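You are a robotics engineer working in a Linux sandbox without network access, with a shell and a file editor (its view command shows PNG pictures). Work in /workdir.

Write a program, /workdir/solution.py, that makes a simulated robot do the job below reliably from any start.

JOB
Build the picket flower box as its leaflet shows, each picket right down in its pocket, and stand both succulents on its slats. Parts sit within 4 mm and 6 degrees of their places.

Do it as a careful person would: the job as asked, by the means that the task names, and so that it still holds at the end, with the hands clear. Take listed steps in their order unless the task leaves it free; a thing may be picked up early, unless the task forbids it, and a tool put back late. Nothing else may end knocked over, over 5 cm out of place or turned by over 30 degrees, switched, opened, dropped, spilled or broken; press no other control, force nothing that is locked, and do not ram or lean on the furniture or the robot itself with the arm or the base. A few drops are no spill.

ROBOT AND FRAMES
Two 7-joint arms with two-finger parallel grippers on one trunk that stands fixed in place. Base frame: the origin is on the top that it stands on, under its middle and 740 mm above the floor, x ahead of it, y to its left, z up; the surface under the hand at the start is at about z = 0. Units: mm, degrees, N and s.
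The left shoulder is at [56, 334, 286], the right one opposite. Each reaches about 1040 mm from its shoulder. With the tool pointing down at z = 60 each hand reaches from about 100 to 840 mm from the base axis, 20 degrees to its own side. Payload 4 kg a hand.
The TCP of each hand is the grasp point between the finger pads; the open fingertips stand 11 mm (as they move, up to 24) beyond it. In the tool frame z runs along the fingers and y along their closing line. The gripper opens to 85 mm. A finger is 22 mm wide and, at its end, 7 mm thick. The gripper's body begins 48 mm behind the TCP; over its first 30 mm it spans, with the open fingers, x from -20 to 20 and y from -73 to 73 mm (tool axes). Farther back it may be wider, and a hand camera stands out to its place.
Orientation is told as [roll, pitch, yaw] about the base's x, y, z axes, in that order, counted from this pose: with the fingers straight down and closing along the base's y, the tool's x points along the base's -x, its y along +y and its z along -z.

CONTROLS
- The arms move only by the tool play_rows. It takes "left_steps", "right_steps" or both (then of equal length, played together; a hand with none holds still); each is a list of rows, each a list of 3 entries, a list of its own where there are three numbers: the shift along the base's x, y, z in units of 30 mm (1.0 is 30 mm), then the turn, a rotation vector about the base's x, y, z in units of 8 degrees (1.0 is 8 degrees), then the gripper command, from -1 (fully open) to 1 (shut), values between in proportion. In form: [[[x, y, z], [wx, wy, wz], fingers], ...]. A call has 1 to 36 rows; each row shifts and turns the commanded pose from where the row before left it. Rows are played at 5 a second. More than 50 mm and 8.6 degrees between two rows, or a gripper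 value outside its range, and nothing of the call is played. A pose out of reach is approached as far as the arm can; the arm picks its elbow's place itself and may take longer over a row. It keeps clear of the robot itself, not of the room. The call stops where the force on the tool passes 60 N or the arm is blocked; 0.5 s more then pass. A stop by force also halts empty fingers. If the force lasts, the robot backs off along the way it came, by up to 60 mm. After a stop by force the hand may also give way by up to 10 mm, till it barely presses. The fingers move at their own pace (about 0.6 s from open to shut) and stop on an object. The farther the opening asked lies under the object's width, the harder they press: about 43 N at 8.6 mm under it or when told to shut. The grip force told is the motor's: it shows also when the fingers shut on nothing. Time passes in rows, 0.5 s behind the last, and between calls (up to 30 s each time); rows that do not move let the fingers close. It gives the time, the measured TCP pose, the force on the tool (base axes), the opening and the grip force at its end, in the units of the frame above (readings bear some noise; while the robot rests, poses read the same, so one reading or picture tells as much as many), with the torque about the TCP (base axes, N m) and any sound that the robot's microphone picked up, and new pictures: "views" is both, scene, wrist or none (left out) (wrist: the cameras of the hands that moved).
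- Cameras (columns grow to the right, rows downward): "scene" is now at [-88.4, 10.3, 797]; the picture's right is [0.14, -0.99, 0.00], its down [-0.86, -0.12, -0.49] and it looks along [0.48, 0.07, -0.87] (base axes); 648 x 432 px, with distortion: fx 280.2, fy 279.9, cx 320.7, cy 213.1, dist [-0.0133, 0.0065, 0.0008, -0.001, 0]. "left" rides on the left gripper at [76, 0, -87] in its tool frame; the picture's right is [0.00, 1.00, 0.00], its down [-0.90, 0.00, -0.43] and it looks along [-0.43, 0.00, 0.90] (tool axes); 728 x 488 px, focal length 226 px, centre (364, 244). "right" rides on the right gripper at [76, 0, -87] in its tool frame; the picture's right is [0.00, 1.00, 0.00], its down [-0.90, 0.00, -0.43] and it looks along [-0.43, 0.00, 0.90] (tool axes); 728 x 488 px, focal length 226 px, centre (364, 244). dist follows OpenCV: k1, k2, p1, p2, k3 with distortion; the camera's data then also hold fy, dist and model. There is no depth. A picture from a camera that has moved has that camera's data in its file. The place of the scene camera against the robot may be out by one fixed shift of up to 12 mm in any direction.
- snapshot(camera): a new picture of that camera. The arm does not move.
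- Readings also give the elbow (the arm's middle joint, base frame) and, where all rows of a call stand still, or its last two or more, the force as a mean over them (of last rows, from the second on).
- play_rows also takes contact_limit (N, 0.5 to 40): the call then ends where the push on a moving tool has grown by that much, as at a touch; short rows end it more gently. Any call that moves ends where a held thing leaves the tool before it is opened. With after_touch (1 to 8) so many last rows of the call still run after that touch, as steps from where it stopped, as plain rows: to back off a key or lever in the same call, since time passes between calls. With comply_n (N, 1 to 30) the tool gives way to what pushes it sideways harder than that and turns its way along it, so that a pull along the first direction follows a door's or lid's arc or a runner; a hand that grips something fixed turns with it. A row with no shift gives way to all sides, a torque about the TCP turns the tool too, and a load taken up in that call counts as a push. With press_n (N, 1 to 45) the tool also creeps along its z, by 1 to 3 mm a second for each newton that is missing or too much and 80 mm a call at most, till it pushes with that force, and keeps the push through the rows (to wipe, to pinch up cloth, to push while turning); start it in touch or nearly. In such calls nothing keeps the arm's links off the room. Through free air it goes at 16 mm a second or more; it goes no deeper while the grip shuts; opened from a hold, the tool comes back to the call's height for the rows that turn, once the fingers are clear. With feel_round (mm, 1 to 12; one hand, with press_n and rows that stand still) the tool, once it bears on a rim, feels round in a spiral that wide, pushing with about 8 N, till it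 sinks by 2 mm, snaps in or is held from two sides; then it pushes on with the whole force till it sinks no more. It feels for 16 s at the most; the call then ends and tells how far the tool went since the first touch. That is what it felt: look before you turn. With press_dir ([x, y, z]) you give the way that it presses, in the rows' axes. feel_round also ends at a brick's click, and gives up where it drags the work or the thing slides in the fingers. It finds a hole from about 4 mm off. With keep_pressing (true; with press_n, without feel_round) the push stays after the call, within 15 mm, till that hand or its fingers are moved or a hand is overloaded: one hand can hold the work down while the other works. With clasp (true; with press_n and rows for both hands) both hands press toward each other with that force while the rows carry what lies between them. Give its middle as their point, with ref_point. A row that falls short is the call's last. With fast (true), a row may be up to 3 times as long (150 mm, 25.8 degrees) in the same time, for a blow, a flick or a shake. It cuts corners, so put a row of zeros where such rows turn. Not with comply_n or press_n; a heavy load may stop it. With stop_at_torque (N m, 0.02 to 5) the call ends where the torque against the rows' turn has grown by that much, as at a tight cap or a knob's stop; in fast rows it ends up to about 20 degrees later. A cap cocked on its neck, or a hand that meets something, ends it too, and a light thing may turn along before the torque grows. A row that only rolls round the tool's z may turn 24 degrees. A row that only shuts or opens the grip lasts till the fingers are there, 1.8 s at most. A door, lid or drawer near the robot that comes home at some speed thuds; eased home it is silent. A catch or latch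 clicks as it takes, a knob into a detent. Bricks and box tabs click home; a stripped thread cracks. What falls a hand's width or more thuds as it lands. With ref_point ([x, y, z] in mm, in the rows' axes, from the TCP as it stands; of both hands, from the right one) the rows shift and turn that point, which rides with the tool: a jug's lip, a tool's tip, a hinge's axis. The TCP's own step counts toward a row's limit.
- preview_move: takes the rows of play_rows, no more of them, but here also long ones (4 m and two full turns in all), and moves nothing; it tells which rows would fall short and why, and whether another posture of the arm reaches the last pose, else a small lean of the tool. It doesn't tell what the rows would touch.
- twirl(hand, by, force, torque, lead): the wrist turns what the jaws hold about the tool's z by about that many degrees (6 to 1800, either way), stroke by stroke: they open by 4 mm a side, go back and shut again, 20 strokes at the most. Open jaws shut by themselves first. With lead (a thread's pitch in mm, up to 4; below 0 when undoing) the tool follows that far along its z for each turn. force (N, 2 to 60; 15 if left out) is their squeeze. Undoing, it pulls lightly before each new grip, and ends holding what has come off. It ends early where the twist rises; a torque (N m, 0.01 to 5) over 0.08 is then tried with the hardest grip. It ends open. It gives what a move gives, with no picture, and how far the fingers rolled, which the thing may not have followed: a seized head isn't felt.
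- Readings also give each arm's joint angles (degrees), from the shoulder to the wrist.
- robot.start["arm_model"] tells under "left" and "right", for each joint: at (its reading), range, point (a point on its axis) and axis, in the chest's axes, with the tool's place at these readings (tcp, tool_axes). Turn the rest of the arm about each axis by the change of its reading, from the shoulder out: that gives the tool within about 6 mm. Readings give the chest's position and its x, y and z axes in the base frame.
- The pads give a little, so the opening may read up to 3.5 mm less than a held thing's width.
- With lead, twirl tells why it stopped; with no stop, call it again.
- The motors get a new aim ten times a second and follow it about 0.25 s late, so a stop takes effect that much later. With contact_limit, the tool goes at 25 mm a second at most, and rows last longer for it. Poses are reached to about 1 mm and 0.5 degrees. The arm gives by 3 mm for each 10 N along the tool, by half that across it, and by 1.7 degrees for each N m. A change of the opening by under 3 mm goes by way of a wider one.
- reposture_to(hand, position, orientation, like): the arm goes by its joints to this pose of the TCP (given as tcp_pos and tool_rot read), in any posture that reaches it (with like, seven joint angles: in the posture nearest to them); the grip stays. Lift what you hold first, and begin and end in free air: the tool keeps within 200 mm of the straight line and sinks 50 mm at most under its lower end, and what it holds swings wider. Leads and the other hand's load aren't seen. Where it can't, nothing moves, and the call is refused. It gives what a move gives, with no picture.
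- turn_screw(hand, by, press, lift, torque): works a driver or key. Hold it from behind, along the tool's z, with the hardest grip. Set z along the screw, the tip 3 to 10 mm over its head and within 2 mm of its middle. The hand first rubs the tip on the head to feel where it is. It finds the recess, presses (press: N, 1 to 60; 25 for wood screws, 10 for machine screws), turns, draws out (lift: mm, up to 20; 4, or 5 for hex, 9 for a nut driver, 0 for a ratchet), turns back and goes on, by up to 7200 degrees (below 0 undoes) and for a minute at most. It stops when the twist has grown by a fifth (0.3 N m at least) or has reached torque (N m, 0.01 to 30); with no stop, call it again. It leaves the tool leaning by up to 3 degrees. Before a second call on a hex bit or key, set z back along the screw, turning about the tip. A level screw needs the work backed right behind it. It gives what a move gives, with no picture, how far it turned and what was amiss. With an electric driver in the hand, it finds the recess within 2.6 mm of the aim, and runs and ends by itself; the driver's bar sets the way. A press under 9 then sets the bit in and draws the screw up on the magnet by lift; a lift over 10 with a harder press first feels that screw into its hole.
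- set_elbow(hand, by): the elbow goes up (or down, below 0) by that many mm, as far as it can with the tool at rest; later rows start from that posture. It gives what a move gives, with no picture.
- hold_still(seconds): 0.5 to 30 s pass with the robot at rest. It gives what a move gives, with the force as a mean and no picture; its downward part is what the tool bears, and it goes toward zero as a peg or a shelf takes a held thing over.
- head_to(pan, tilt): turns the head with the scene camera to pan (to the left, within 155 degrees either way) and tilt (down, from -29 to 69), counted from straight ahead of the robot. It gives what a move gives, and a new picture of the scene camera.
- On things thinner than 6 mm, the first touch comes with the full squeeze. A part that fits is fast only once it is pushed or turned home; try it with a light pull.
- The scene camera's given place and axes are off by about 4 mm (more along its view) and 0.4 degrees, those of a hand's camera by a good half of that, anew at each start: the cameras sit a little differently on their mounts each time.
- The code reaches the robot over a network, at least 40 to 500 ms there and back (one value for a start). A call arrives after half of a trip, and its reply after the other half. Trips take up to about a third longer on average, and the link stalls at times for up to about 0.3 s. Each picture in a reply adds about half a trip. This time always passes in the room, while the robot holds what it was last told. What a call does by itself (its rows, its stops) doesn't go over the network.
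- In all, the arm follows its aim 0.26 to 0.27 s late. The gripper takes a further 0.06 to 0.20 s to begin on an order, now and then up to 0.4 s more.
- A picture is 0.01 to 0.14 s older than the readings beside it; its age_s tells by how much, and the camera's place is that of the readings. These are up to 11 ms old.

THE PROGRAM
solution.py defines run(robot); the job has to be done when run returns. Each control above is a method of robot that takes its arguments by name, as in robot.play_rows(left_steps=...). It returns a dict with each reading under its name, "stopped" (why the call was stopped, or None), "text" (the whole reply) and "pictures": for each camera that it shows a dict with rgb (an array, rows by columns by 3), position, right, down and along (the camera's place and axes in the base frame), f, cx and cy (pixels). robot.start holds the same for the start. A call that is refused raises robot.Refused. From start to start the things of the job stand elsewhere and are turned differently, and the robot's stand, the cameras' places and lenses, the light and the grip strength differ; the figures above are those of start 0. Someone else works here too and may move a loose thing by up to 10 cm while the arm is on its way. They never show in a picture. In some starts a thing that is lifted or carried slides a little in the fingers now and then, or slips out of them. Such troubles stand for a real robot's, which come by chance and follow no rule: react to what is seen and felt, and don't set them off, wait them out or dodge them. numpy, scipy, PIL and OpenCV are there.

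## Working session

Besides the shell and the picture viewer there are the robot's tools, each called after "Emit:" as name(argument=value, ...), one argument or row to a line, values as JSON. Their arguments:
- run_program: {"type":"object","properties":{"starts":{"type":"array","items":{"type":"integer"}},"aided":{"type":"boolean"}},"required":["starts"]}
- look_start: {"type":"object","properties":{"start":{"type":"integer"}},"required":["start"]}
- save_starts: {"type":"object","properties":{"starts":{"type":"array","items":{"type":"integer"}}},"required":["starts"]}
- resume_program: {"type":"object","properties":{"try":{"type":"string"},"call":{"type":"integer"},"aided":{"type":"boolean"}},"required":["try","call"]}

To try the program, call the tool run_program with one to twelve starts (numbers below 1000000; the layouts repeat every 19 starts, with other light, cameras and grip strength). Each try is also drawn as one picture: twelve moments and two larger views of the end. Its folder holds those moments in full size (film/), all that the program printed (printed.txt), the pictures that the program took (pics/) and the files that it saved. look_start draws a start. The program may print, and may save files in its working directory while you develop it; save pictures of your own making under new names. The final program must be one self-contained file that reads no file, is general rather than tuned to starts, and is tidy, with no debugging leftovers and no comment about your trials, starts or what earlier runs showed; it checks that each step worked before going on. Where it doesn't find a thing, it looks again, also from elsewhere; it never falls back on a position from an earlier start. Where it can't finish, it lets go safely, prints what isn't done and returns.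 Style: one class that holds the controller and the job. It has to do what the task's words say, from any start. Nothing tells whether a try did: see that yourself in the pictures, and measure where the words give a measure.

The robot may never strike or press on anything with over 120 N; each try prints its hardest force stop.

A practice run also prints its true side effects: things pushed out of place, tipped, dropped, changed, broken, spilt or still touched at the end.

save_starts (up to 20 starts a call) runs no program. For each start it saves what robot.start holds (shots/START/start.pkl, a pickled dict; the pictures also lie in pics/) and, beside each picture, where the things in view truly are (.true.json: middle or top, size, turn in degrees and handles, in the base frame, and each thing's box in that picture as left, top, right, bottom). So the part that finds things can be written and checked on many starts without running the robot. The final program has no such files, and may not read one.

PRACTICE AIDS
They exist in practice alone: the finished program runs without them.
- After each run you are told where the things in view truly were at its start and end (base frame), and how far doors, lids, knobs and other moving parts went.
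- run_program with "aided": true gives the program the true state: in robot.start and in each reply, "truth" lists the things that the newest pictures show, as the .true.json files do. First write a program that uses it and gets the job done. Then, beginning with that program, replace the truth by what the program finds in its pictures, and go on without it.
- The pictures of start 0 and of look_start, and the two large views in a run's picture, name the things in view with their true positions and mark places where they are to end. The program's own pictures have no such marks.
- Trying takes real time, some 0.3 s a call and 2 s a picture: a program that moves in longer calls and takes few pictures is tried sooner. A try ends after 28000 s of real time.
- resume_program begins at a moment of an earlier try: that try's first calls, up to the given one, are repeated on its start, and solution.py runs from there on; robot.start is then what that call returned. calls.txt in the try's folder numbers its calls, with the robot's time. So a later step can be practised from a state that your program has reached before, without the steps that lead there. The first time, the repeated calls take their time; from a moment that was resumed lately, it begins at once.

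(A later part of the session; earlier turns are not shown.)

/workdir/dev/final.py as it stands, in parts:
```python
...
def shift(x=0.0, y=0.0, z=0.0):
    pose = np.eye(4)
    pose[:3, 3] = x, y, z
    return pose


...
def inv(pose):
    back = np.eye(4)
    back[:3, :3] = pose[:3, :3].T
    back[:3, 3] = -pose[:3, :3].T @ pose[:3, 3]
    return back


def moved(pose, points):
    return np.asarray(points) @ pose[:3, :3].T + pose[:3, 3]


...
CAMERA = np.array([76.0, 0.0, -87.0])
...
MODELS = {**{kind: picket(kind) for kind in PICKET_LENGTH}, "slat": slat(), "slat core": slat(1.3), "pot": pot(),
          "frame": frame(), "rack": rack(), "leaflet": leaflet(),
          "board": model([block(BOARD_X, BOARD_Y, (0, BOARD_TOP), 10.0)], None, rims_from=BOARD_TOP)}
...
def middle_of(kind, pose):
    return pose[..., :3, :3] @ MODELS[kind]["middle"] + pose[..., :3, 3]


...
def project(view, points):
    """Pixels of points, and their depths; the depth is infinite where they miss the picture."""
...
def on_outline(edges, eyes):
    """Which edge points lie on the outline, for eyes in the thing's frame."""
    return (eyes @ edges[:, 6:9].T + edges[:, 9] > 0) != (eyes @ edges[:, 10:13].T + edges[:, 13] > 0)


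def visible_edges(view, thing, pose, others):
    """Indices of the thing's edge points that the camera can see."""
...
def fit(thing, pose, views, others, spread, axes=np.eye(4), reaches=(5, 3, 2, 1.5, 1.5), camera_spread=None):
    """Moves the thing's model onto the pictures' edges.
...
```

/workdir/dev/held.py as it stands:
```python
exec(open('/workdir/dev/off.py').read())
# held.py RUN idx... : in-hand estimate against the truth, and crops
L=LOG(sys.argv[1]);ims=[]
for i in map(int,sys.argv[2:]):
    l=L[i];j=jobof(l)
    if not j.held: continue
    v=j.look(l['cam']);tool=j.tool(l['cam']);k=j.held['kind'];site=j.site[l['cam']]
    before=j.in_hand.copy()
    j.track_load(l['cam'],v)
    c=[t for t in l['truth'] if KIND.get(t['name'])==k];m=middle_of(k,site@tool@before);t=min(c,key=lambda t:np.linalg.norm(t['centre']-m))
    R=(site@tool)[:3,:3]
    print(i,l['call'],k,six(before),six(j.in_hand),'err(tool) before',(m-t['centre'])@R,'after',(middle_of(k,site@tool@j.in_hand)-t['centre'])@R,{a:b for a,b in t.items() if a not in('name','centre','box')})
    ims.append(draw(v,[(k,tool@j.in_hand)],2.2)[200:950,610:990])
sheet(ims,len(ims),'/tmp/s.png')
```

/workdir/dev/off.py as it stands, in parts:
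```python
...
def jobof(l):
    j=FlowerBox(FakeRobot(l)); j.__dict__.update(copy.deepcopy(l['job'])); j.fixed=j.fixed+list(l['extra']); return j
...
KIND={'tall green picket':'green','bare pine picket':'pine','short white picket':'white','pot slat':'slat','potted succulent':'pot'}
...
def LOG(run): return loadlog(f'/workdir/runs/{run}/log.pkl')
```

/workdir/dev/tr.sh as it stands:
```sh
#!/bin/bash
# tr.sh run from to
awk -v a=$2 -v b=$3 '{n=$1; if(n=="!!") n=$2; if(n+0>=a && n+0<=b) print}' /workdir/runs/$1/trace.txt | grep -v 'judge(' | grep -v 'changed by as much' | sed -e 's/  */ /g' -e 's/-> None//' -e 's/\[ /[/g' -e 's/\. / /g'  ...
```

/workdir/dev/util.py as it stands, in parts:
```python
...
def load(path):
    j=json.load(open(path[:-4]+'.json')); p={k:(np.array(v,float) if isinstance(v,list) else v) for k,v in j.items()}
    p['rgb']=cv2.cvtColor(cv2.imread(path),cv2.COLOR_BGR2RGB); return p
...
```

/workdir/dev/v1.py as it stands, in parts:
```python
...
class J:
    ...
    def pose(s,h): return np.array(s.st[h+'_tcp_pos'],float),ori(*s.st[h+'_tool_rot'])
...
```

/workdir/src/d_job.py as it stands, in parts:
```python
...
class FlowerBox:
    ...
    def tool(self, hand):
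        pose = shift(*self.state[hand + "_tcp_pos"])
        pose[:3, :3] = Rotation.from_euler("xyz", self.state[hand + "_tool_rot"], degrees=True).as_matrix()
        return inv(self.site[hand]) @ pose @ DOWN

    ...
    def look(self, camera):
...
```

Emit:
run_program(
  starts=[12,16,18,7,4,6],
  aided=true,
)

```text
start 12: the program ran to its end; ended at 1000 s after 414 calls; force stops 0; side effects: none; picture: runs/011_start12/film.png
truly, at the start (base frame, mm): pot slat middle [330.0, 245.0, 19.0], turned 0.0 degrees; potted succulent middle [141.0, -395.0, 26.0], turned 87.0 degrees; pot slat middle [330.0, 185.0, 19.0], turned 0.0 degrees; potted succulent middle [367.0, -378.0, 48.0], turned -178.0 degrees; tall green picket middle [476.0, 105.0, 97.0], turned -90.0 degrees; tall green picket middle [476.0, -305.0, 97.0], turned -90.0 degrees; bare pine picket middle [418.0, 105.0, 83.0], turned -90.0 degrees; bare pine picket middle [418.0, -305.0, 83.0], turned -90.0 degrees; bare pine picket middle [302.0, 105.0, 83.0], turned -90.0 degrees; bare pine picket middle [360.0, -305.0, 83.0], turned -90.0 degrees; short white picket middle [244.0, 105.0, 70.0], turned -90.0 degrees; short white picket middle [360.0, 105.0, 70.0], turned -90.0 degrees; short white picket middle [244.0, -305.0, 70.0], turned -90.0 degrees; short white picket middle [302.0, -305.0, 70.0], turned -90.0 degrees; flower box leaflet middle [639.0, -71.0, 133.0], turned -92.0 degrees; picket board middle [360.0, -100.0, 19.0], turned -90.0 degrees
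truly, at the end (base frame, mm): pot slat middle [292.0, -101.0, 73.0], turned 90.0 degrees; potted succulent middle [316.0, -141.0, 116.0], turned 56.0 degrees; pot slat middle [338.0, -100.0, 73.0], turned 90.0 degrees; potted succulent middle [315.0, -60.0, 116.0], turned -178.0 degrees; tall green picket middle [247.0, -100.0, 107.0], turned 90.0 degrees; tall green picket middle [384.0, -100.0, 107.0], turned 91.0 degrees; bare pine picket middle [246.0, -42.0, 93.0], turned 90.0 degrees; bare pine picket middle [385.0, -158.0, 93.0], turned 90.0 degrees; bare pine picket middle [385.0, -42.0, 93.0], turned -90.0 degrees; bare pine picket middle [247.0, -159.0, 93.0], turned -90.0 degrees; short white picket middle [286.0, -3.0, 80.0], turned -180.0 degrees; short white picket middle [345.0, -2.0, 80.0], turned 0.0 degrees; short white picket middle [286.0, -199.0, 80.0], turned 0.0 degrees; short white picket middle [345.0, -199.0, 80.0], turned 0.0 degrees
 371 detour(<pot [-139.6 -292.1 18.6 111.9 4.2 -136.7] L>, seat(pot [ 0. -40. 80.])) -> move(right <pot [-139.6 -292.1 18.6 111.9 
calls 414 clock 1000.3 probes 16

start 16: the program ran to its end; ended at 1004 s after 408 calls; force stops 0; side effects: none; picture: runs/011_start16/film.png
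truly, at the start (base frame, mm): pot slat middle [330.0, 395.0, 19.0], turned 0.0 degrees; potted succulent middle [150.0, -277.0, 26.0], turned 93.0 degrees; pot slat middle [330.0, 335.0, 19.0], turned 0.0 degrees; potted succulent middle [377.0, -367.0, 26.0], turned -4.0 degrees; tall green picket middle [476.0, 255.0, 97.0], turned -90.0 degrees; tall green picket middle [476.0, -155.0, 97.0], turned -90.0 degrees; bare pine picket middle [418.0, 255.0, 83.0], turned -90.0 degrees; bare pine picket middle [418.0, -155.0, 83.0], turned -90.0 degrees; bare pine picket middle [302.0, 255.0, 83.0], turned -90.0 degrees; bare pine picket middle [360.0, -155.0, 83.0], turned -90.0 degrees; short white picket middle [244.0, 255.0, 70.0], turned -90.0 degrees; short white picket middle [360.0, 255.0, 70.0], turned -90.0 degrees; short white picket middle [244.0, -155.0, 70.0], turned -90.0 degrees; short white picket middle [302.0, -155.0, 70.0], turned -90.0 degrees; flower box frame middle [315.0, 50.0, 43.0], turned -90.0 degrees; picket board middle [360.0, 50.0, 19.0], turned -90.0 degrees
truly, at the end (base frame, mm): pot slat middle [339.0, 51.0, 73.0], turned -90.0 degrees; potted succulent middle [315.0, 12.0, 116.0], turned -56.0 degrees; pot slat middle [292.0, 49.0, 73.0], turned -90.0 degrees; potted succulent middle [314.0, 89.0, 116.0], turned -102.0 degrees; tall green picket middle [384.0, 50.0, 107.0], turned 90.0 degrees; tall green picket middle [247.0, 50.0, 107.0], turned -90.0 degrees; bare pine picket middle [384.0, 109.0, 93.0], turned 90.0 degrees; bare pine picket middle [246.0, -9.0, 93.0], turned 90.0 degrees; bare pine picket middle [247.0, 108.0, 93.0], turned -90.0 degrees; bare pine picket middle [383.0, -9.0, 93.0], turned -90.0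 degrees; short white picket middle [345.0, -48.0, 80.0], turned -180.0 degrees; short white picket middle [286.0, 148.0, 80.0], turned 180.0 degrees; short white picket middle [345.0, 148.0, 80.0], turned 0.0 degrees; short white picket middle [286.0, -48.0, 80.0], turned 180.0 degrees
 361 detour(<pot [-129.2 -330.1 18.6 -112. 4. 136.8] L>, seat(pot [ 0. -40. 80.])) -> move(left <pot [-129.2 -330.1 18.6 -112. 4. 
calls 408 clock 1003.6 probes 16

start 18: the program ran to its end; ended at 601 s after 252 calls; force stops 0; side effects: none; picture: runs/011_start18/film.png
truly, at the start (base frame, mm): pot slat middle [330.0, 345.0, 19.0], turned 0.0 degrees; potted succulent middle [146.0, -369.0, 26.0], turned -136.0 degrees; pot slat middle [330.0, 285.0, 19.0], turned 0.0 degrees; potted succulent middle [401.0, -286.0, 48.0], turned -25.0 degrees; tall green picket middle [476.0, 205.0, 97.0], turned -90.0 degrees; tall green picket middle [476.0, -205.0, 97.0], turned -90.0 degrees; bare pine picket middle [418.0, 205.0, 83.0], turned -90.0 degrees; bare pine picket middle [418.0, -205.0, 83.0], turned -90.0 degrees; bare pine picket middle [302.0, 205.0, 83.0], turned -90.0 degrees; bare pine picket middle [360.0, -205.0, 83.0], turned -90.0 degrees; short white picket middle [244.0, 205.0, 70.0], turned -90.0 degrees; short white picket middle [360.0, 205.0, 70.0], turned -90.0 degrees; short white picket middle [244.0, -205.0, 70.0], turned -90.0 degrees; short white picket middle [302.0, -205.0, 70.0], turned -90.0 degrees; flower box leaflet middle [643.0, 76.0, 133.0], turned -87.0 degrees; flower box frame middle [315.0, 0.0, 43.0], turned -90.0 degrees
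truly, at the end (base frame, mm): pot slat middle [307.0, 38.0, 62.0], turned -65.0 degrees; potted succulent middle [146.0, -369.0, 26.0], turned -136.0 degrees; pot slat middle [339.0, 1.0, 73.0], turned 90.0 degrees; potted succulent middle [401.0, -286.0, 48.0], turned -25.0 degrees; tall green picket middle [476.0, 205.0, 97.0], turned -90.0 degrees; tall green picket middle [476.0, -205.0, 97.0], turned -90.0 degrees; bare pine picket middle [418.0, 205.0, 83.0], turned -90.0 degrees; bare pine picket middle [418.0, -205.0, 83.0], turned -90.0 degrees; bare pine picket middle [302.0, 205.0, 83.0], turned -90.0 degrees; bare pine picket middle [360.0, -205.0, 83.0], turned -90.0 degrees; short white picket middle [244.0, 205.0, 70.0], turned -90.0 degrees; short white picket middle [360.0, 205.0, 70.0], turned -90.0 degrees; short white picket middle [244.0, -205.0, 70.0], turned -90.0 degrees; short white picket middle [302.0, -205.0, 70.0], turned -90.0 degrees
Stopped early: a slat could not be put in its place
Not done: the slat at x -23, y 0 of the frame
Not done: the green picket at x 69, y 0 of the frame
Not done: the green picket at x -69, y 0 of the frame
Not done: the pine picket at x 69, y -59 of the frame
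Not done: the pine picket at x -69, y -59 of the frame
Not done: the pine picket at x 69, y 59 of the frame
Not done: the pine picket at x -69, y 59 of the frame
Not done: the white picket at x -29, y 98 of the frame
Not done: the white picket at x 29, y 98 of the frame
Not done: the white picket at x -29, y -98 of the frame
Not done: the white picket at x 29, y -98 of the frame
Not done: the succulent at x 0, y 40 of the frame
Not done: the succulent at x 0, y -40 of the frame
 75 put(left, seat(slat [-23. 0. 66.]), [-23. -0. 66. -0. -0. -90.]) -> False cpu3
213 recover RAISED no place to put the part down
214 recover RAISED no place to put the part down
215 recover RAISED no place to put the part down
216 recover RAISED no place to put the part down
217 recover RAISED no place to put the part down
218 recover RAISED no place to put the part down
219 recover RAISED no place to put the part down
calls 252 clock 600.0 probes 16

start 7: the program ran to its end; ended at 1104 s after 482 calls; force stops 0; side effects: none; picture: runs/011_start7/film.png
truly, at the start (base frame, mm): pot slat middle [330.0, 295.0, 19.0], turned 0.0 degrees; potted succulent middle [241.0, -341.0, 48.0], turned -129.0 degrees; pot slat middle [330.0, 235.0, 19.0], turned 0.0 degrees; potted succulent middle [431.0, -468.0, 26.0], turned -162.0 degrees; tall green picket middle [476.0, 155.0, 97.0], turned -90.0 degrees; tall green picket middle [476.0, -255.0, 97.0], turned -90.0 degrees; bare pine picket middle [418.0, 155.0, 83.0], turned -90.0 degrees; bare pine picket middle [418.0, -255.0, 83.0], turned -90.0 degrees; bare pine picket middle [302.0, 155.0, 83.0], turned -90.0 degrees; bare pine picket middle [360.0, -255.0, 83.0], turned -90.0 degrees; short white picket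 middle [244.0, 155.0, 70.0], turned -90.0 degrees; short white picket middle [360.0, 155.0, 70.0], turned -90.0 degrees; short white picket middle [244.0, -255.0, 70.0], turned -90.0 degrees; short white picket middle [302.0, -255.0, 70.0], turned -90.0 degrees; flower box leaflet middle [643.0, -19.0, 133.0], turned -90.0 degrees; flower box frame middle [315.0, -50.0, 43.0], turned -90.0 degrees
truly, at the end (base frame, mm): pot slat middle [293.0, -49.0, 73.0], turned -90.0 degrees; potted succulent middle [314.0, -10.0, 116.0], turned -128.0 degrees; pot slat middle [339.0, -49.0, 73.0], turned 90.0 degrees; potted succulent middle [314.0, -89.0, 116.0], turned 87.0 degrees; tall green picket middle [384.0, -50.0, 107.0], turned 90.0 degrees; tall green picket middle [246.0, -49.0, 107.0], turned 90.0 degrees; bare pine picket middle [384.0, 9.0, 93.0], turned 90.0 degrees; bare pine picket middle [384.0, -109.0, 93.0], turned 90.0 degrees; bare pine picket middle [247.0, 8.0, 93.0], turned -90.0 degrees; bare pine picket middle [247.0, -108.0, 93.0], turned 90.0 degrees; short white picket middle [344.0, 48.0, 80.0], turned -180.0 degrees; short white picket middle [287.0, 49.0, 80.0], turned 0.0 degrees; short white picket middle [287.0, -148.0, 80.0], turned 0.0 degrees; short white picket middle [344.0, -148.0, 80.0], turned -180.0 degrees
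 411 pick(move(right <pot [ 114.4 -381.5 18.6 59.2 61.8 -72.3] L> cost 122 grip [ -26.3 -0. 45.6 -173.9 -0. -46.6] open 74/74 to [
 414 hunt(<pot [ 126.1 -383. 18.6 71.5 53.3 -87.4] L LOST>) -> None <pot [ 112.7 -381.7 18.6 59.1 61.9 -72.2] L> cpu8
 438 is_seated(<pot [ -0. -40. 80. 0. -0. -180.] R seated>, [view54]) -> False 
 441 is_seated(<pot [ -0. -40. 80. 0. -0. -180.] R seated>, [view55]) -> False 
 447 is_seated(<pot [ -0. -40. 80. 0. -0. -180.] R seated>, [view57]) -> False 
 450 is_seated(<pot [ -0. -40. 80. 0. -0. -180.] R seated>, [view58]) -> False 
 453 is_seated(<pot [ -0. -40. 80. 0. -0. -180.] R seated>, [view59]) -> False 
 453 hunt(<pot [ -0. -40. 80. 0. -0. -180.] R LOST>) -> None <pot [ -6.7 -39.3 80. 0. 0. 0. ] R> cpu9
calls 482 clock 1103.8 probes 15

start 4: the program ran to its end; ended at 1171 s after 441 calls; force stops 0; side effects: none; picture: runs/011_start4/film.png
truly, at the start (base frame, mm): pot slat middle [330.0, 295.0, 19.0], turned 0.0 degrees; potted succulent middle [221.0, -399.0, 48.0], turned -149.0 degrees; pot slat middle [330.0, 235.0, 19.0], turned 0.0 degrees; potted succulent middle [428.0, -415.0, 48.0], turned 80.0 degrees; tall green picket middle [476.0, 155.0, 97.0], turned -90.0 degrees; tall green picket middle [476.0, -255.0, 97.0], turned -90.0 degrees; bare pine picket middle [418.0, 155.0, 83.0], turned -90.0 degrees; bare pine picket middle [418.0, -255.0, 83.0], turned -90.0 degrees; bare pine picket middle [302.0, 155.0, 83.0], turned -90.0 degrees; bare pine picket middle [360.0, -255.0, 83.0], turned -90.0 degrees; short white picket middle [244.0, 155.0, 70.0], turned -90.0 degrees; short white picket middle [360.0, 155.0, 70.0], turned -90.0 degrees; short white picket middle [244.0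, -255.0, 70.0], turned -90.0 degrees; short white picket middle [302.0, -255.0, 70.0], turned -90.0 degrees; flower box leaflet middle [641.0, -85.0, 133.0], turned -91.0 degrees; flower box frame middle [315.0, -50.0, 43.0], turned -90.0 degrees
truly, at the end (base frame, mm): pot slat middle [292.0, -50.0, 73.0], turned 90.0 degrees; potted succulent middle [314.0, -90.0, 116.0], turned -68.0 degrees; pot slat middle [339.0, -50.0, 73.0], turned 90.0 degrees; potted succulent middle [313.0, -10.0, 116.0], turned 80.0 degrees; tall green picket middle [246.0, -50.0, 107.0], turned -90.0 degrees; tall green picket middle [384.0, -50.0, 107.0], turned 90.0 degrees; bare pine picket middle [383.0, 9.0, 93.0], turned -90.0 degrees; bare pine picket middle [246.0, -108.0, 93.0], turned 90.0 degrees; bare pine picket middle [246.0, 9.0, 93.0], turned -90.0 degrees; bare pine picket middle [384.0, -108.0, 93.0], turned 90.0 degrees; short white picket middle [345.0, 48.0, 80.0], turned -180.0 degrees; short white picket middle [285.0, 48.0, 80.0], turned -180.0 degrees; short white picket middle [285.0, -149.0, 80.0], turned 0.0 degrees; short white picket middle [345.0, -148.0, 80.0], turned -180.0 degrees
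 71 pick(move(left <slat [ 15. 345. 12. 0. 0. 0.2] L> cost 113 grip [ 2.2 -0. 28.3 -179. 0. 18.8] open 46/37 to [-23. -0. 66. 0. 0
 77 hunt(<slat [ 1.9 266.9 12. 0. 0. -3.3] L LOST>) -> None <slat [ 2.3 274.1 12. 0. 0. -3.1] L> cpu4
 110 is_seated(<slat [-23. -0. 66. -0. -0. 90.] S seated>, [view19]) -> False 
201 STOP stopped in row 7 (right hand): the held thing left the tool; the commanded pose is now the
201 travel RAISED the part slipped out of the fingers
 201 hunt(<pine [ 101.3 -205.5 119.9 0.4 0.5 90.1] S LOST>) -> None <pine [ 101.8 -205.2 12. 0.6 0.4 90.4] S> cpu6
calls 441 clock 1170.7 probes 15

start 6: the program ran to its end; ended at 1104 s after 493 calls; force stops 0; side effects: none; picture: runs/011_start6/film.png
truly, at the start (base frame, mm): pot slat middle [280.0, 345.0, 19.0], turned 0.0 degrees; potted succulent middle [195.0, -346.0, 48.0], turned 91.0 degrees; pot slat middle [280.0, 285.0, 19.0], turned 0.0 degrees; potted succulent middle [392.0, -303.0, 48.0], turned -151.0 degrees; tall green picket middle [426.0, 205.0, 97.0], turned -90.0 degrees; tall green picket middle [426.0, -205.0, 97.0], turned -90.0 degrees; bare pine picket middle [368.0, 205.0, 83.0], turned -90.0 degrees; bare pine picket middle [368.0, -205.0, 83.0], turned -90.0 degrees; bare pine picket middle [252.0, 205.0, 83.0], turned -90.0 degrees; bare pine picket middle [310.0, -205.0, 83.0], turned -90.0 degrees; short white picket middle [194.0, 205.0, 70.0], turned -90.0 degrees; short white picket middle [310.0, 205.0, 70.0], turned -90.0 degrees; short white picket middle [194.0, -205.0, 70.0], turned -90.0 degrees; short white picket middle [252.0, -205.0, 70.0], turned -90.0 degrees; flower box leaflet middle [591.0, -27.0, 133.0], turned -87.0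 degrees; flower box frame middle [265.0, 0.0, 43.0], turned -90.0 degrees
truly, at the end (base frame, mm): pot slat middle [243.0, 0.0, 73.0], turned -90.0 degrees; potted succulent middle [266.0, -39.0, 116.0], turned 91.0 degrees; pot slat middle [289.0, 0.0, 73.0], turned 90.0 degrees; potted succulent middle [265.0, 40.0, 116.0], turned -149.0 degrees; tall green picket middle [334.0, 0.0, 107.0], turned -90.0 degrees; tall green picket middle [198.0, 0.0, 107.0], turned 90.0 degrees; bare pine picket middle [334.0, 59.0, 93.0], turned -90.0 degrees; bare pine picket middle [334.0, -58.0, 93.0], turned 90.0 degrees; bare pine picket middle [197.0, 59.0, 93.0], turned -90.0 degrees; bare pine picket middle [197.0, -58.0, 93.0], turned 90.0 degrees; short white picket middle [237.0, 98.0, 80.0], turned 180.0 degrees; short white picket middle [295.0, 98.0, 80.0], turned -180.0 degrees; short white picket middle [236.0, -99.0, 80.0], turned 0.0 degrees; short white picket middle [296.0, -98.0, 80.0], turned 0.0 degrees

calls 493 clock 1103.5 probes 20
```

```bash
cd /workdir; ls runs/011_start18 | head -20; dev/tr.sh 011_start18 66 135 170 | grep -v "travel(\|track_frame" | head -50
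```

```text
calls.txt
film
film.png
log.pkl
pics
printed.txt
solution.py
trace.txt
 69 confirm(<slat [15.8 344.7 12 0 0 0.1] L>, [view13]) -> True <slat [15.8 344.9 12 0 0 0 ] L>
 69 spot(slat, [view13], [[arr, [4, 4, 0, 0, 0, 4]], [arr, [4, 4, 0, 0, 0, 4]], [arr, [4, 4, 0, 0, 0, 4]], [arr, [1.50, 1.50, 0, 1.50, 1.50, 0.70]]], <slat [15.8 344.7 12
 75 put(left, seat(slat [-23 0 66]), [-23 0 66 0 0 -90]) -> False cpu3
 75 plain_ground(left, [-23 0 98 0 0 -90]) -> [-23 30 98 0 0 -90] 
 78 track_load(left, view14)  [-1.4 -0.5 27.3 -179 0 19.3]
 78 lay_in(left, seat(slat [-23 0 66]), [-23 0 66 0 0 -90], 0) -> False [-1.2 -0.5 28.4 -179 0 19.1]
 79 sink( -13, 1.50, 10) -> 1.14 off [0.4 -0.2] F [0.8, 0.7, -0.6] T [-0.04, 0.01, 0.01]
 82 sink( -5, 1.20, 6) -> 4.02 off [-0.4 -0.6] F [-0.8, 1.2, 0.5] T [-0.03, 0.0, 0.0]
 83 plain_ground(left, [-23 0 98 0 0 -90]) -> [-23 30 98 0 0 -90] 
 86 track_load(left, view15)  [-2 -0.8 28.6 -178.6 0.2 21.9]
 86 lay_in(left, seat(slat [-23 0 66]), [-23 0 66 0 0 -90], 1) -> False [-2 -0.8 28.5 -178.6 0.2 22.2]
 87 sink( -13, 1.50, 10) -> -0.11 off [-0.6 -0.1] F [0.8, 0.5, 0.4] T [0.04, 0.03, 0.0]
 90 sink( -5, 1.20, 6) -> 8.28 off [0.4 0.3] F [-0.2, -0.3, 1.8] T [0.04, 0.02, 0.04]
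 91 plain_ground(left, [-23 0 98 0 0 -90]) -> [-23 30 98 0 0 -90] 
 94 track_load(left, view16)  [-1.7 -0.7 27.7 -178.6 0.2 22.2]
 94 lay_in(left, seat(slat [-23 0 66]), [-23 0 66 0 0 -90], 2) -> False [-1.6 -0.7 28.4 -178.6 0.2 22.1]
 95 sink( -13, 1.50, 10) -> 0.77 off [0.1 -0.1] F [-0.1, -0.5, 0.2] T [-0.02, 0.01, 0.03]
 99 sink( -5, 1.20, 6) -> 4.26 off [0 -0.7] F [-0.1, 1.4, 2.1] T [-0.14, 0.05, 0.01]
 100 plain_ground(left, [-23 0 98 0 0 -90]) -> [-23 30 98 0 0 -90] 
 103 track_load(left, view17)  [-2 -0.7 27.9 -178.1 0.3 25.8]
 103 lay_in(left, seat(slat [-23 0 66]), [-23 -1.2 66 0 0 -90 ], 3) -> False [-1.8 -0.7 28.7 -178.2 0.3 25.5]
 104 sink( -13, 1.50, 10) -> 0.83 off [-0.5 0.5] F [0.3, 0.3, -0.1] T [-0.08, 0.01, -0.07]
 111 sink( -5, 1.20, 6) -> 7.90 off [0.7 0.4] F [0.6, 0.7, 1.1] T [-0.09, 0.03, -0.01]
 112 plain_ground(left, [-23 0 98 0 0 -90]) -> [-23 0 98 0 0 -90] 
 115 track_load(left, view18)  [-2 -0.9 27.9 -178.1 0.4 25.9]
 115 lay_in(left, seat(slat [-23 0 66]), [-23 1.2 66 0 0 -90 ], 4) -> False [-1.9 -0.9 28.6 -178.2 0.4 25.5]
 116 sink( -13, 1.50, 10) -> 0.64 off [-0.2 -0.4] F [0.5, 0.1, -0.8] T [0.0, 0.02, -0.03]
 119 sink( -5, 1.20, 6) -> 4.05 off [0.4 -0.2] F [-0.1, 0.8, 2.0] T [-0.15, -0.01, -0.01]
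 120 plain_ground(left, [-23 0 98 0 0 -90]) -> [-23 0 98 0 0 -90] 
 123 track_load(left, view19)  [-2 -0.9 28.6 -177.8 0.5 28 ]
 123 lay_in(left, seat(slat [-23 0 66]), [-21.8 0 66 0 0 -90 ], 5) -> False [-1.9 -0.9 28.5 -177.6 0.5 28.8]
 124 sink( -13, 1.50, 10) -> -0.10 off [-0.4 -0.7] F [1.1, -0.5, -0.3] T [0.0, -0.02, 0.01]
 128 sink( -5, 1.20, 6) -> 7.90 off [0.1 0 ] F [0.1, 1.0, 0.7] T [0.0, 0.01, -0.01]
 129 plain_ground(left, [-23 0 98 0 0 -90]) -> [-23 15 98 0 0 -90] 
 132 track_load(left, view20)  [-2.5 -0.9 28.1 -177.6 0.4 29.1]
 132 lay_in(left, seat(slat [-23 0 66]), [-24.2 0 66 0 0 -90 ], 6) -> False [-2.3 -0.9 28.6 -177.7 0.4 28.8]
 133 sink( -13, 1.50, 10) -> 0.54 off [0 -0.4] F [0.8, 1.2, 1.0] T [0.05, -0.01, 0.06]
```

```bash
cd /workdir; python dev/held.py 011_start18 14 15 16 19 22 | cut -c1-260; dev/tr.sh 011_start18 0 68 200 | grep -E "calibrate|pick|put|lay_in|sink|track_frame|is_seated"; dev/tr.sh 011_start18 66 110 200 | grep track_frame
```

```text
14 78 slat [   2.5    0.    27.8 -179.     0.    19. ] [  -1.4   -0.5   27.3 -179.     0.    19.3] err(tool) before [0.8 0.6 0.5] after [-3.1  0.1  0. ] {'size': [175.0, 28.0, 14.0], 'yaw': -89.0, 'tilt': 0, 'foot_top_z': [98.0, 113.0]}
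15 86 slat [  -1.2   -0.5   28.4 -179.     0.    19.1] [  -2.    -0.8   28.6 -178.6    0.2   21.9] err(tool) before [-2.7 -0.7  0.3] after [-3.7 -1.   0.5] {'size': [175.0, 28.0, 14.0], 'yaw': -90.0, 'tilt': 2, 'foot_top_z': [95.0, 115.0]}
16 94 slat [  -2.    -0.8   28.5 -178.6    0.2   22.2] [  -1.7   -0.7   27.7 -178.6    0.2   22.2] err(tool) before [-4.1 -1.   1.6] after [-3.9 -0.9  0.8] {'size': [175.0, 28.0, 14.0], 'yaw': -90.0, 'tilt': 0, 'foot_top_z': [96.0, 111.0]}
19 123 slat [  -1.9   -0.9   28.6 -178.2    0.4   25.5] [  -2.    -0.9   28.6 -177.8    0.5   28. ] err(tool) before [-4.6 -1.   1.3] after [-4.9 -0.9  1.3] {'size': [175.0, 28.0, 14.0], 'yaw': -90.0, 'tilt': 2, 'foot_top_z': [95.0, 116.0]}
22 149 slat [  -1.8   -0.7   28.4 -177.3    0.5   30.6] [   1.2   -0.9   27.6 -177.2    0.5   31.6] err(tool) before [-4.6 -1.   2.2] after [-1.7 -1.2  1.5] {'size': [175.0, 28.0, 14.0], 'yaw': -90.0, 'tilt': 2, 'foot_top_z': [95.0, 115.0]}
 7 calibrate(right) -> [view1, view2, view3] [[314.5 -0.3 0 0 0 -0.1], [-0.2 -0.2 -3.1 0 0.1 0.1]]
 19 calibrate(left) -> [view5, view6, view7] [[316.3 0.3 0 0 0 0.3], [-0.1 -1.9 -5.6 -0.2 0.2 0.1]]
 38 pick(move(right <slat [15.5 284.4 12 0 0 0 ] L> cost 102 grip [0 0 26.4 -180 0 0 ] open 46/37 to [23 0 66 0 0 90])) -> True gap 27.9
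 47 put(right, seat(slat [23 0 66]), [23 0 66 0 0 90]) -> True 
 50 track_frame(view11)  [316.3 0.1 0 0 0 0.3]
 50 lay_in(right, seat(slat [23 0 66]), [23 0 66 0 0 90], 0) -> True [0.8 -0.4 26 180 -0.1 0.2]
 51 sink( -13, 1.50, 10) -> -0.16 off [-0.5 0.5] F [-0.9, -1.1, 1.2] T [-0.02, 0.01, 0.0]
 58 sink( -5, 1.20, 6) -> 0.20 off [0.7 0.9] F [-0.1, -0.2, 1.4] T [-0.18, 0.04, -0.02]
 64 track_frame(view12)  [316.3 0.3 0 0 0 0.3]
 64 is_seated(<slat [23 0 66 0 0 90] S seated>, [view12]) -> True 
64 fill(seat(slat [-23 0 66])) RAISED a slat could not be put in its place
 64 pick(move(left <slat [15.8 344.7 12 0 0 0.1] L> cost 112 grip [2.2 0 28.3 -179 0 18.8] open 46/37 to [-23 0 66 0 0 -90])) -> True gap 28.0
 78 track_frame(view14)  [316.3 0.6 0 0 0 0.2]
 86 track_frame(view15)  [316.3 0.7 0 0 0 0.2]
 94 track_frame(view16)  [316.1 0.6 0 0 0 0.2]
 103 track_frame(view17)  [316.1 0.7 0 0 0 0.2]
```

View /tmp/s.png

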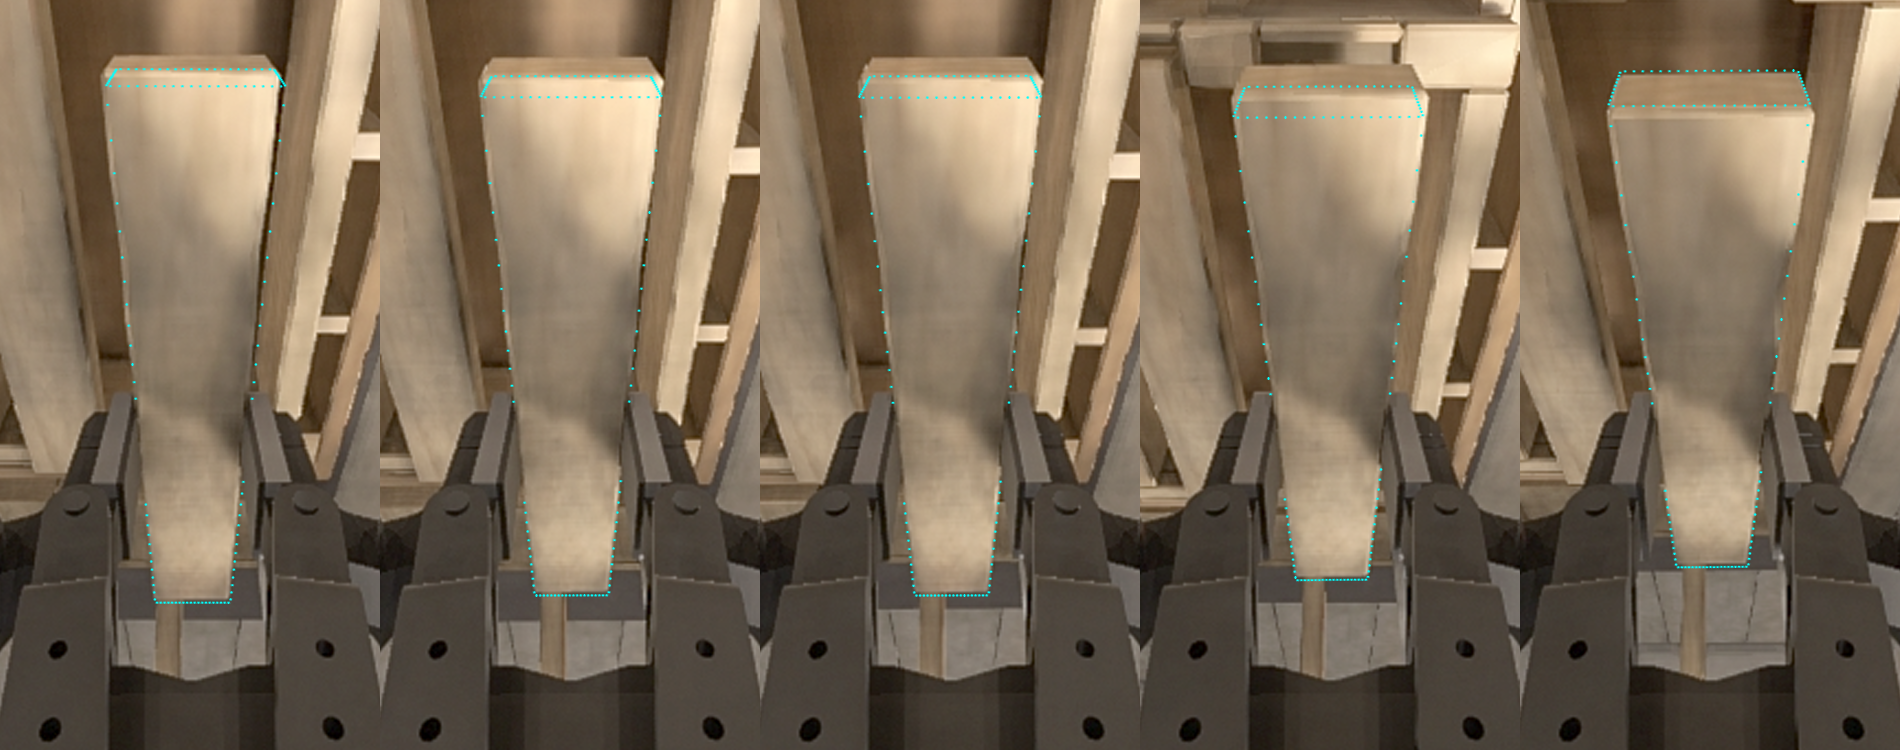

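```bash
cd /workdir; cat > /tmp/t2.py <<'EOF'
exec(open('/workdir/dev/off.py').read())
import glob
def outline_contrast(view, thing, pose, ends=False):
    edges = thing["edges"][visible_edges(view, thing, pose, [])]
    if ends: edges=edges[(np.abs(edges[:,4])>.9)]
    if not len(edges): return 0
    points = moved(pose, edges[:, :3])
    pixels = project(view, points)[0]
    ahead = project(view, points + edges[:, 3:6] @ pose[:3, :3].T)[0] - pixels
    normals = ahead[:, ::-1] * (-1, 1) / (np.linalg.norm(ahead, axis=1, keepdims=True) + 1e-9)
    a,b=(cv2.remap(view["image"], (pixels+s*normals)[:,None].astype(np.float32), None, cv2.INTER_LINEAR)[:,0] for s in (-2,2))
    d=np.linalg.norm(a-b,axis=1)
    return (d/(d+.15)).mean()
D=[]
for run in sorted(glob.glob('runs/00[89]_*')+glob.glob('runs/011*'))[int(sys.argv[1])::2]:
    L=LOG(run[5:]);first=None
    for i,l in enumerate(L):
        if not l['job']['held'] or l['job']['held']['kind']!='slat' or l['cam']=='scene' or not l['truth']: continue
        j=jobof(l);hand=l['cam'];view=j.look(hand);tool=j.tool(hand);site=j.site[hand];pose=tool@j.in_hand
        thing=MODELS['slat core'];thing = {**thing, "edges": thing["edges"][on_outline(thing["edges"], moved(inv(j.in_hand), CAMERA))]}
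        c=[t for t in l['truth'] if KIND.get(t['name'])=='slat']
        if not c: continue
        m=middle_of('slat',site@pose);t=min(c,key=lambda t:np.linalg.norm(t['centre']-m));R=(site@pose)[:3,:3]
        if np.linalg.norm(t['centre']-m)>30: continue
        out=[]
        for slide in (0,4,8,12):
          for x in (0,-5,5):
            p,s,_=fit(thing, shift(z=-slide) @ tool @ shift(x) @ j.in_hand, [view], [], (1.5, 0.3, 1.5, 0, 2, 0.2), tool)
            out.append((s,np.linalg.norm((p-pose)[:3,3]),outline_contrast(view,thing,p),outline_contrast(view,thing,p,True),*((middle_of('slat',site@p)-t['centre'])@R)))
        D.append((run[5:],i,(m-t['centre'])@R,np.array(out)))
pickle.dump(D,open('/tmp/slat%s.pkl'%sys.argv[1],'wb'))
EOF
python /tmp/t2.py 0 & python /tmp/t2.py 1; wait; cat > /tmp/t3.py <<'EOF'
import pickle,numpy as np
np.set_printoptions(suppress=True,precision=2,linewidth=200)
D=pickle.load(open('/tmp/slat0.pkl','rb'))+pickle.load(open('/tmp/slat1.pkl','rb'));print(len(D))
for w in ((0,0),(1,0),(2,0),(0,.5),(0,1),(0,2),(1,1)):
    E=np.array([o[np.argmax(o[:,0]-.01*o[:,1]+w[0]*o[:,2]+w[1]*o[:,3]),4:] for *_,o in D])
    print(w,'x>1.6:',(abs(E[:,0])>1.6).sum(),'x>2.5:',(abs(E[:,0])>2.5).sum(),'z>3:',(abs(E[:,2])>3).sum(),'rms',np.sqrt((E**2).mean(0)))
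for (r,i,e0,o) in D:
    b=o[np.argmax(o[:,0]-.01*o[:,1]+o[:,3])]
    if abs(b[4])>1.6: print(r,i,e0.round(1),b,'best',o[np.argmin(np.abs(o[:,4])+.3*np.abs(o[:,6]))])
EOF
python /tmp/t3.py
```

```text
94
(0, 0) x>1.6: 27 x>2.5: 19 z>3: 16 rms [2.71 0.65 2.33]
(1, 0) x>1.6: 22 x>2.5: 15 z>3: 11 rms [2.52 0.65 2.08]
(2, 0) x>1.6: 20 x>2.5: 12 z>3: 11 rms [2.33 0.65 1.97]
(0, 0.5) x>1.6: 21 x>2.5: 12 z>3: 16 rms [2.18 0.65 2.68]
(0, 1) x>1.6: 22 x>2.5: 13 z>3: 17 rms [2.39 0.65 3.02]
(0, 2) x>1.6: 22 x>2.5: 13 z>3: 17 rms [2.44 0.65 3.5 ]
(1, 1) x>1.6: 18 x>2.5: 10 z>3: 12 rms [2.24 0.65 2.65]
008_start2 11 [-1.5  0.4  0.9] [ 0.85  0.58  0.54  0.55 -1.95  0.47  0.67] best [ 0.85  0.58  0.54  0.55 -1.95  0.47  0.67]
008_start2 30 [ 0.1  0.1 -0.2] [ 0.84  5.29  0.68  0.78 -5.1   0.2   0.57] best [0.75 1.01 0.57 0.68 0.06 0.27 0.76]
008_start2 31 [-4.1 -0.1 -1.1] [ 0.73  4.99  0.64  0.78 -8.02 -0.26 -4.01] best [ 0.85  4.88  0.54  0.58  0.72 -0.06 -0.31]
008_start2 32 [-7.6  0.4 -3.3] [  0.8    3.2    0.66   0.8  -10.92   0.36  -3.41] best [ 0.71  4.6   0.52  0.37 -3.18  0.36 -3.2 ]
008_start2 37 [-4.4  0.2 -4.7] [ 0.85  0.7   0.6   0.6  -4.24  0.18 -4.01] best [ 0.86  5.02  0.62  0.    0.68  0.22 -4.27]
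008_start2 38 [-3.5  0.2 -4.4] [ 0.68  4.48  0.63  0.82 -6.73  0.27 -7.34] best [ 0.89  5.01  0.6   0.    1.49  0.19 -4.01]
008_start2 39 [-4.1 -0.1 -4.2] [ 0.85  3.8   0.67  0.84 -7.79  0.03 -3.41] best [ 0.86  5.04  0.61  0.    0.99  0.04 -3.74]
009_start12 15 [-1.4 -0.3  0.3] [ 0.79  1.48  0.63  0.58 -2.15  0.16  1.47] best [ 0.79  1.48  0.63  0.58 -2.15  0.16  1.47]
009_start18 15 [ 0.3  0.1 -0. ] [ 0.85  3.43  0.68  0.71 -2.73  0.41  1.8 ] best [ 0.91  2.09  0.63  0.61 -0.49  0.32  1.94]
011_start18 14 [ 0.7 -0.6 -0.7] [ 0.86  3.98  0.63  0.68 -3.06 -0.08  0.63] best [ 0.81  2.06  0.58  0.59 -0.79 -0.16  0.61]
011_start18 15 [-2.7  0.7  0.3] [ 0.9   0.85  0.62  0.67 -3.76  1.    0.3 ] best [0.72 4.4  0.49 0.43 1.65 0.94 0.16]
011_start18 16 [-4.4  1.  -0.5] [ 0.91  0.82  0.62  0.65 -3.93  0.92  0.18] best [ 0.89  3.01  0.67  0.66 -1.2   1.   -0.63]
011_start18 17 [-3.8  0.4 -0.1] [ 0.94  0.73  0.61  0.64 -4.42  0.46  0.59] best [0.8  5.03 0.48 0.4  1.09 0.4  0.35]
011_start18 19 [-4.8  1.   0.1] [ 0.92  0.14  0.58  0.6  -5.09  0.96  0.11] best [ 0.77  5.91  0.52  0.64  1.15  1.15 -0.53]
011_start18 20 [-4.7  0.5  0.1] [ 0.94  0.67  0.57  0.53 -5.11  0.49  0.64] best [ 0.88  3.26  0.64  0.62 -1.28  0.54 -0.13]
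011_start18 21 [-5.3  0.9 -0.2] [ 0.92  3.51  0.65  0.69 -1.83  0.67 -0.94] best [ 0.6   6.64  0.4   0.23  0.01  1.04 -3.94]
011_start18 22 [-5.1  1.  -0.5] [ 0.94  3.11  0.64  0.67 -2.09  1.2  -0.84] best [ 0.94  3.11  0.64  0.67 -2.09  1.2  -0.84]
011_start18 24 [-1.8  0.9 -0.2] [ 0.87  6.93  0.46  0.46 -2.04  0.87 -7.15] best [ 0.79  1.31  0.57  0.47 -0.56  0.89 -0.8 ]
011_start18 28 [-1.   1.1 -0.5] [ 0.91  0.6   0.65  0.71 -1.61  0.9  -0.6 ] best [ 0.91  0.6   0.65  0.71 -1.61  0.9  -0.6 ]
008_start3 11 [ 1.  -0.4 -0.3] [ 0.87  7.94  0.5   0.83  2.06 -0.14 -8.16] best [ 0.72  0.63  0.64  0.83  0.93 -0.91  0.1 ]
009_start17 12 [-2.1 -0.3  0. ] [ 0.63  0.47  0.51  0.59 -1.68 -0.57  0.2 ] best [ 0.63  0.47  0.51  0.59 -1.68 -0.57  0.2 ]
009_start2 11 [-1.3  0.2 -0. ] [ 0.87  1.83  0.63  0.66 -2.19  0.28  1.56] best [ 0.71  1.34  0.5   0.33 -2.37  0.29 -0.94]
```

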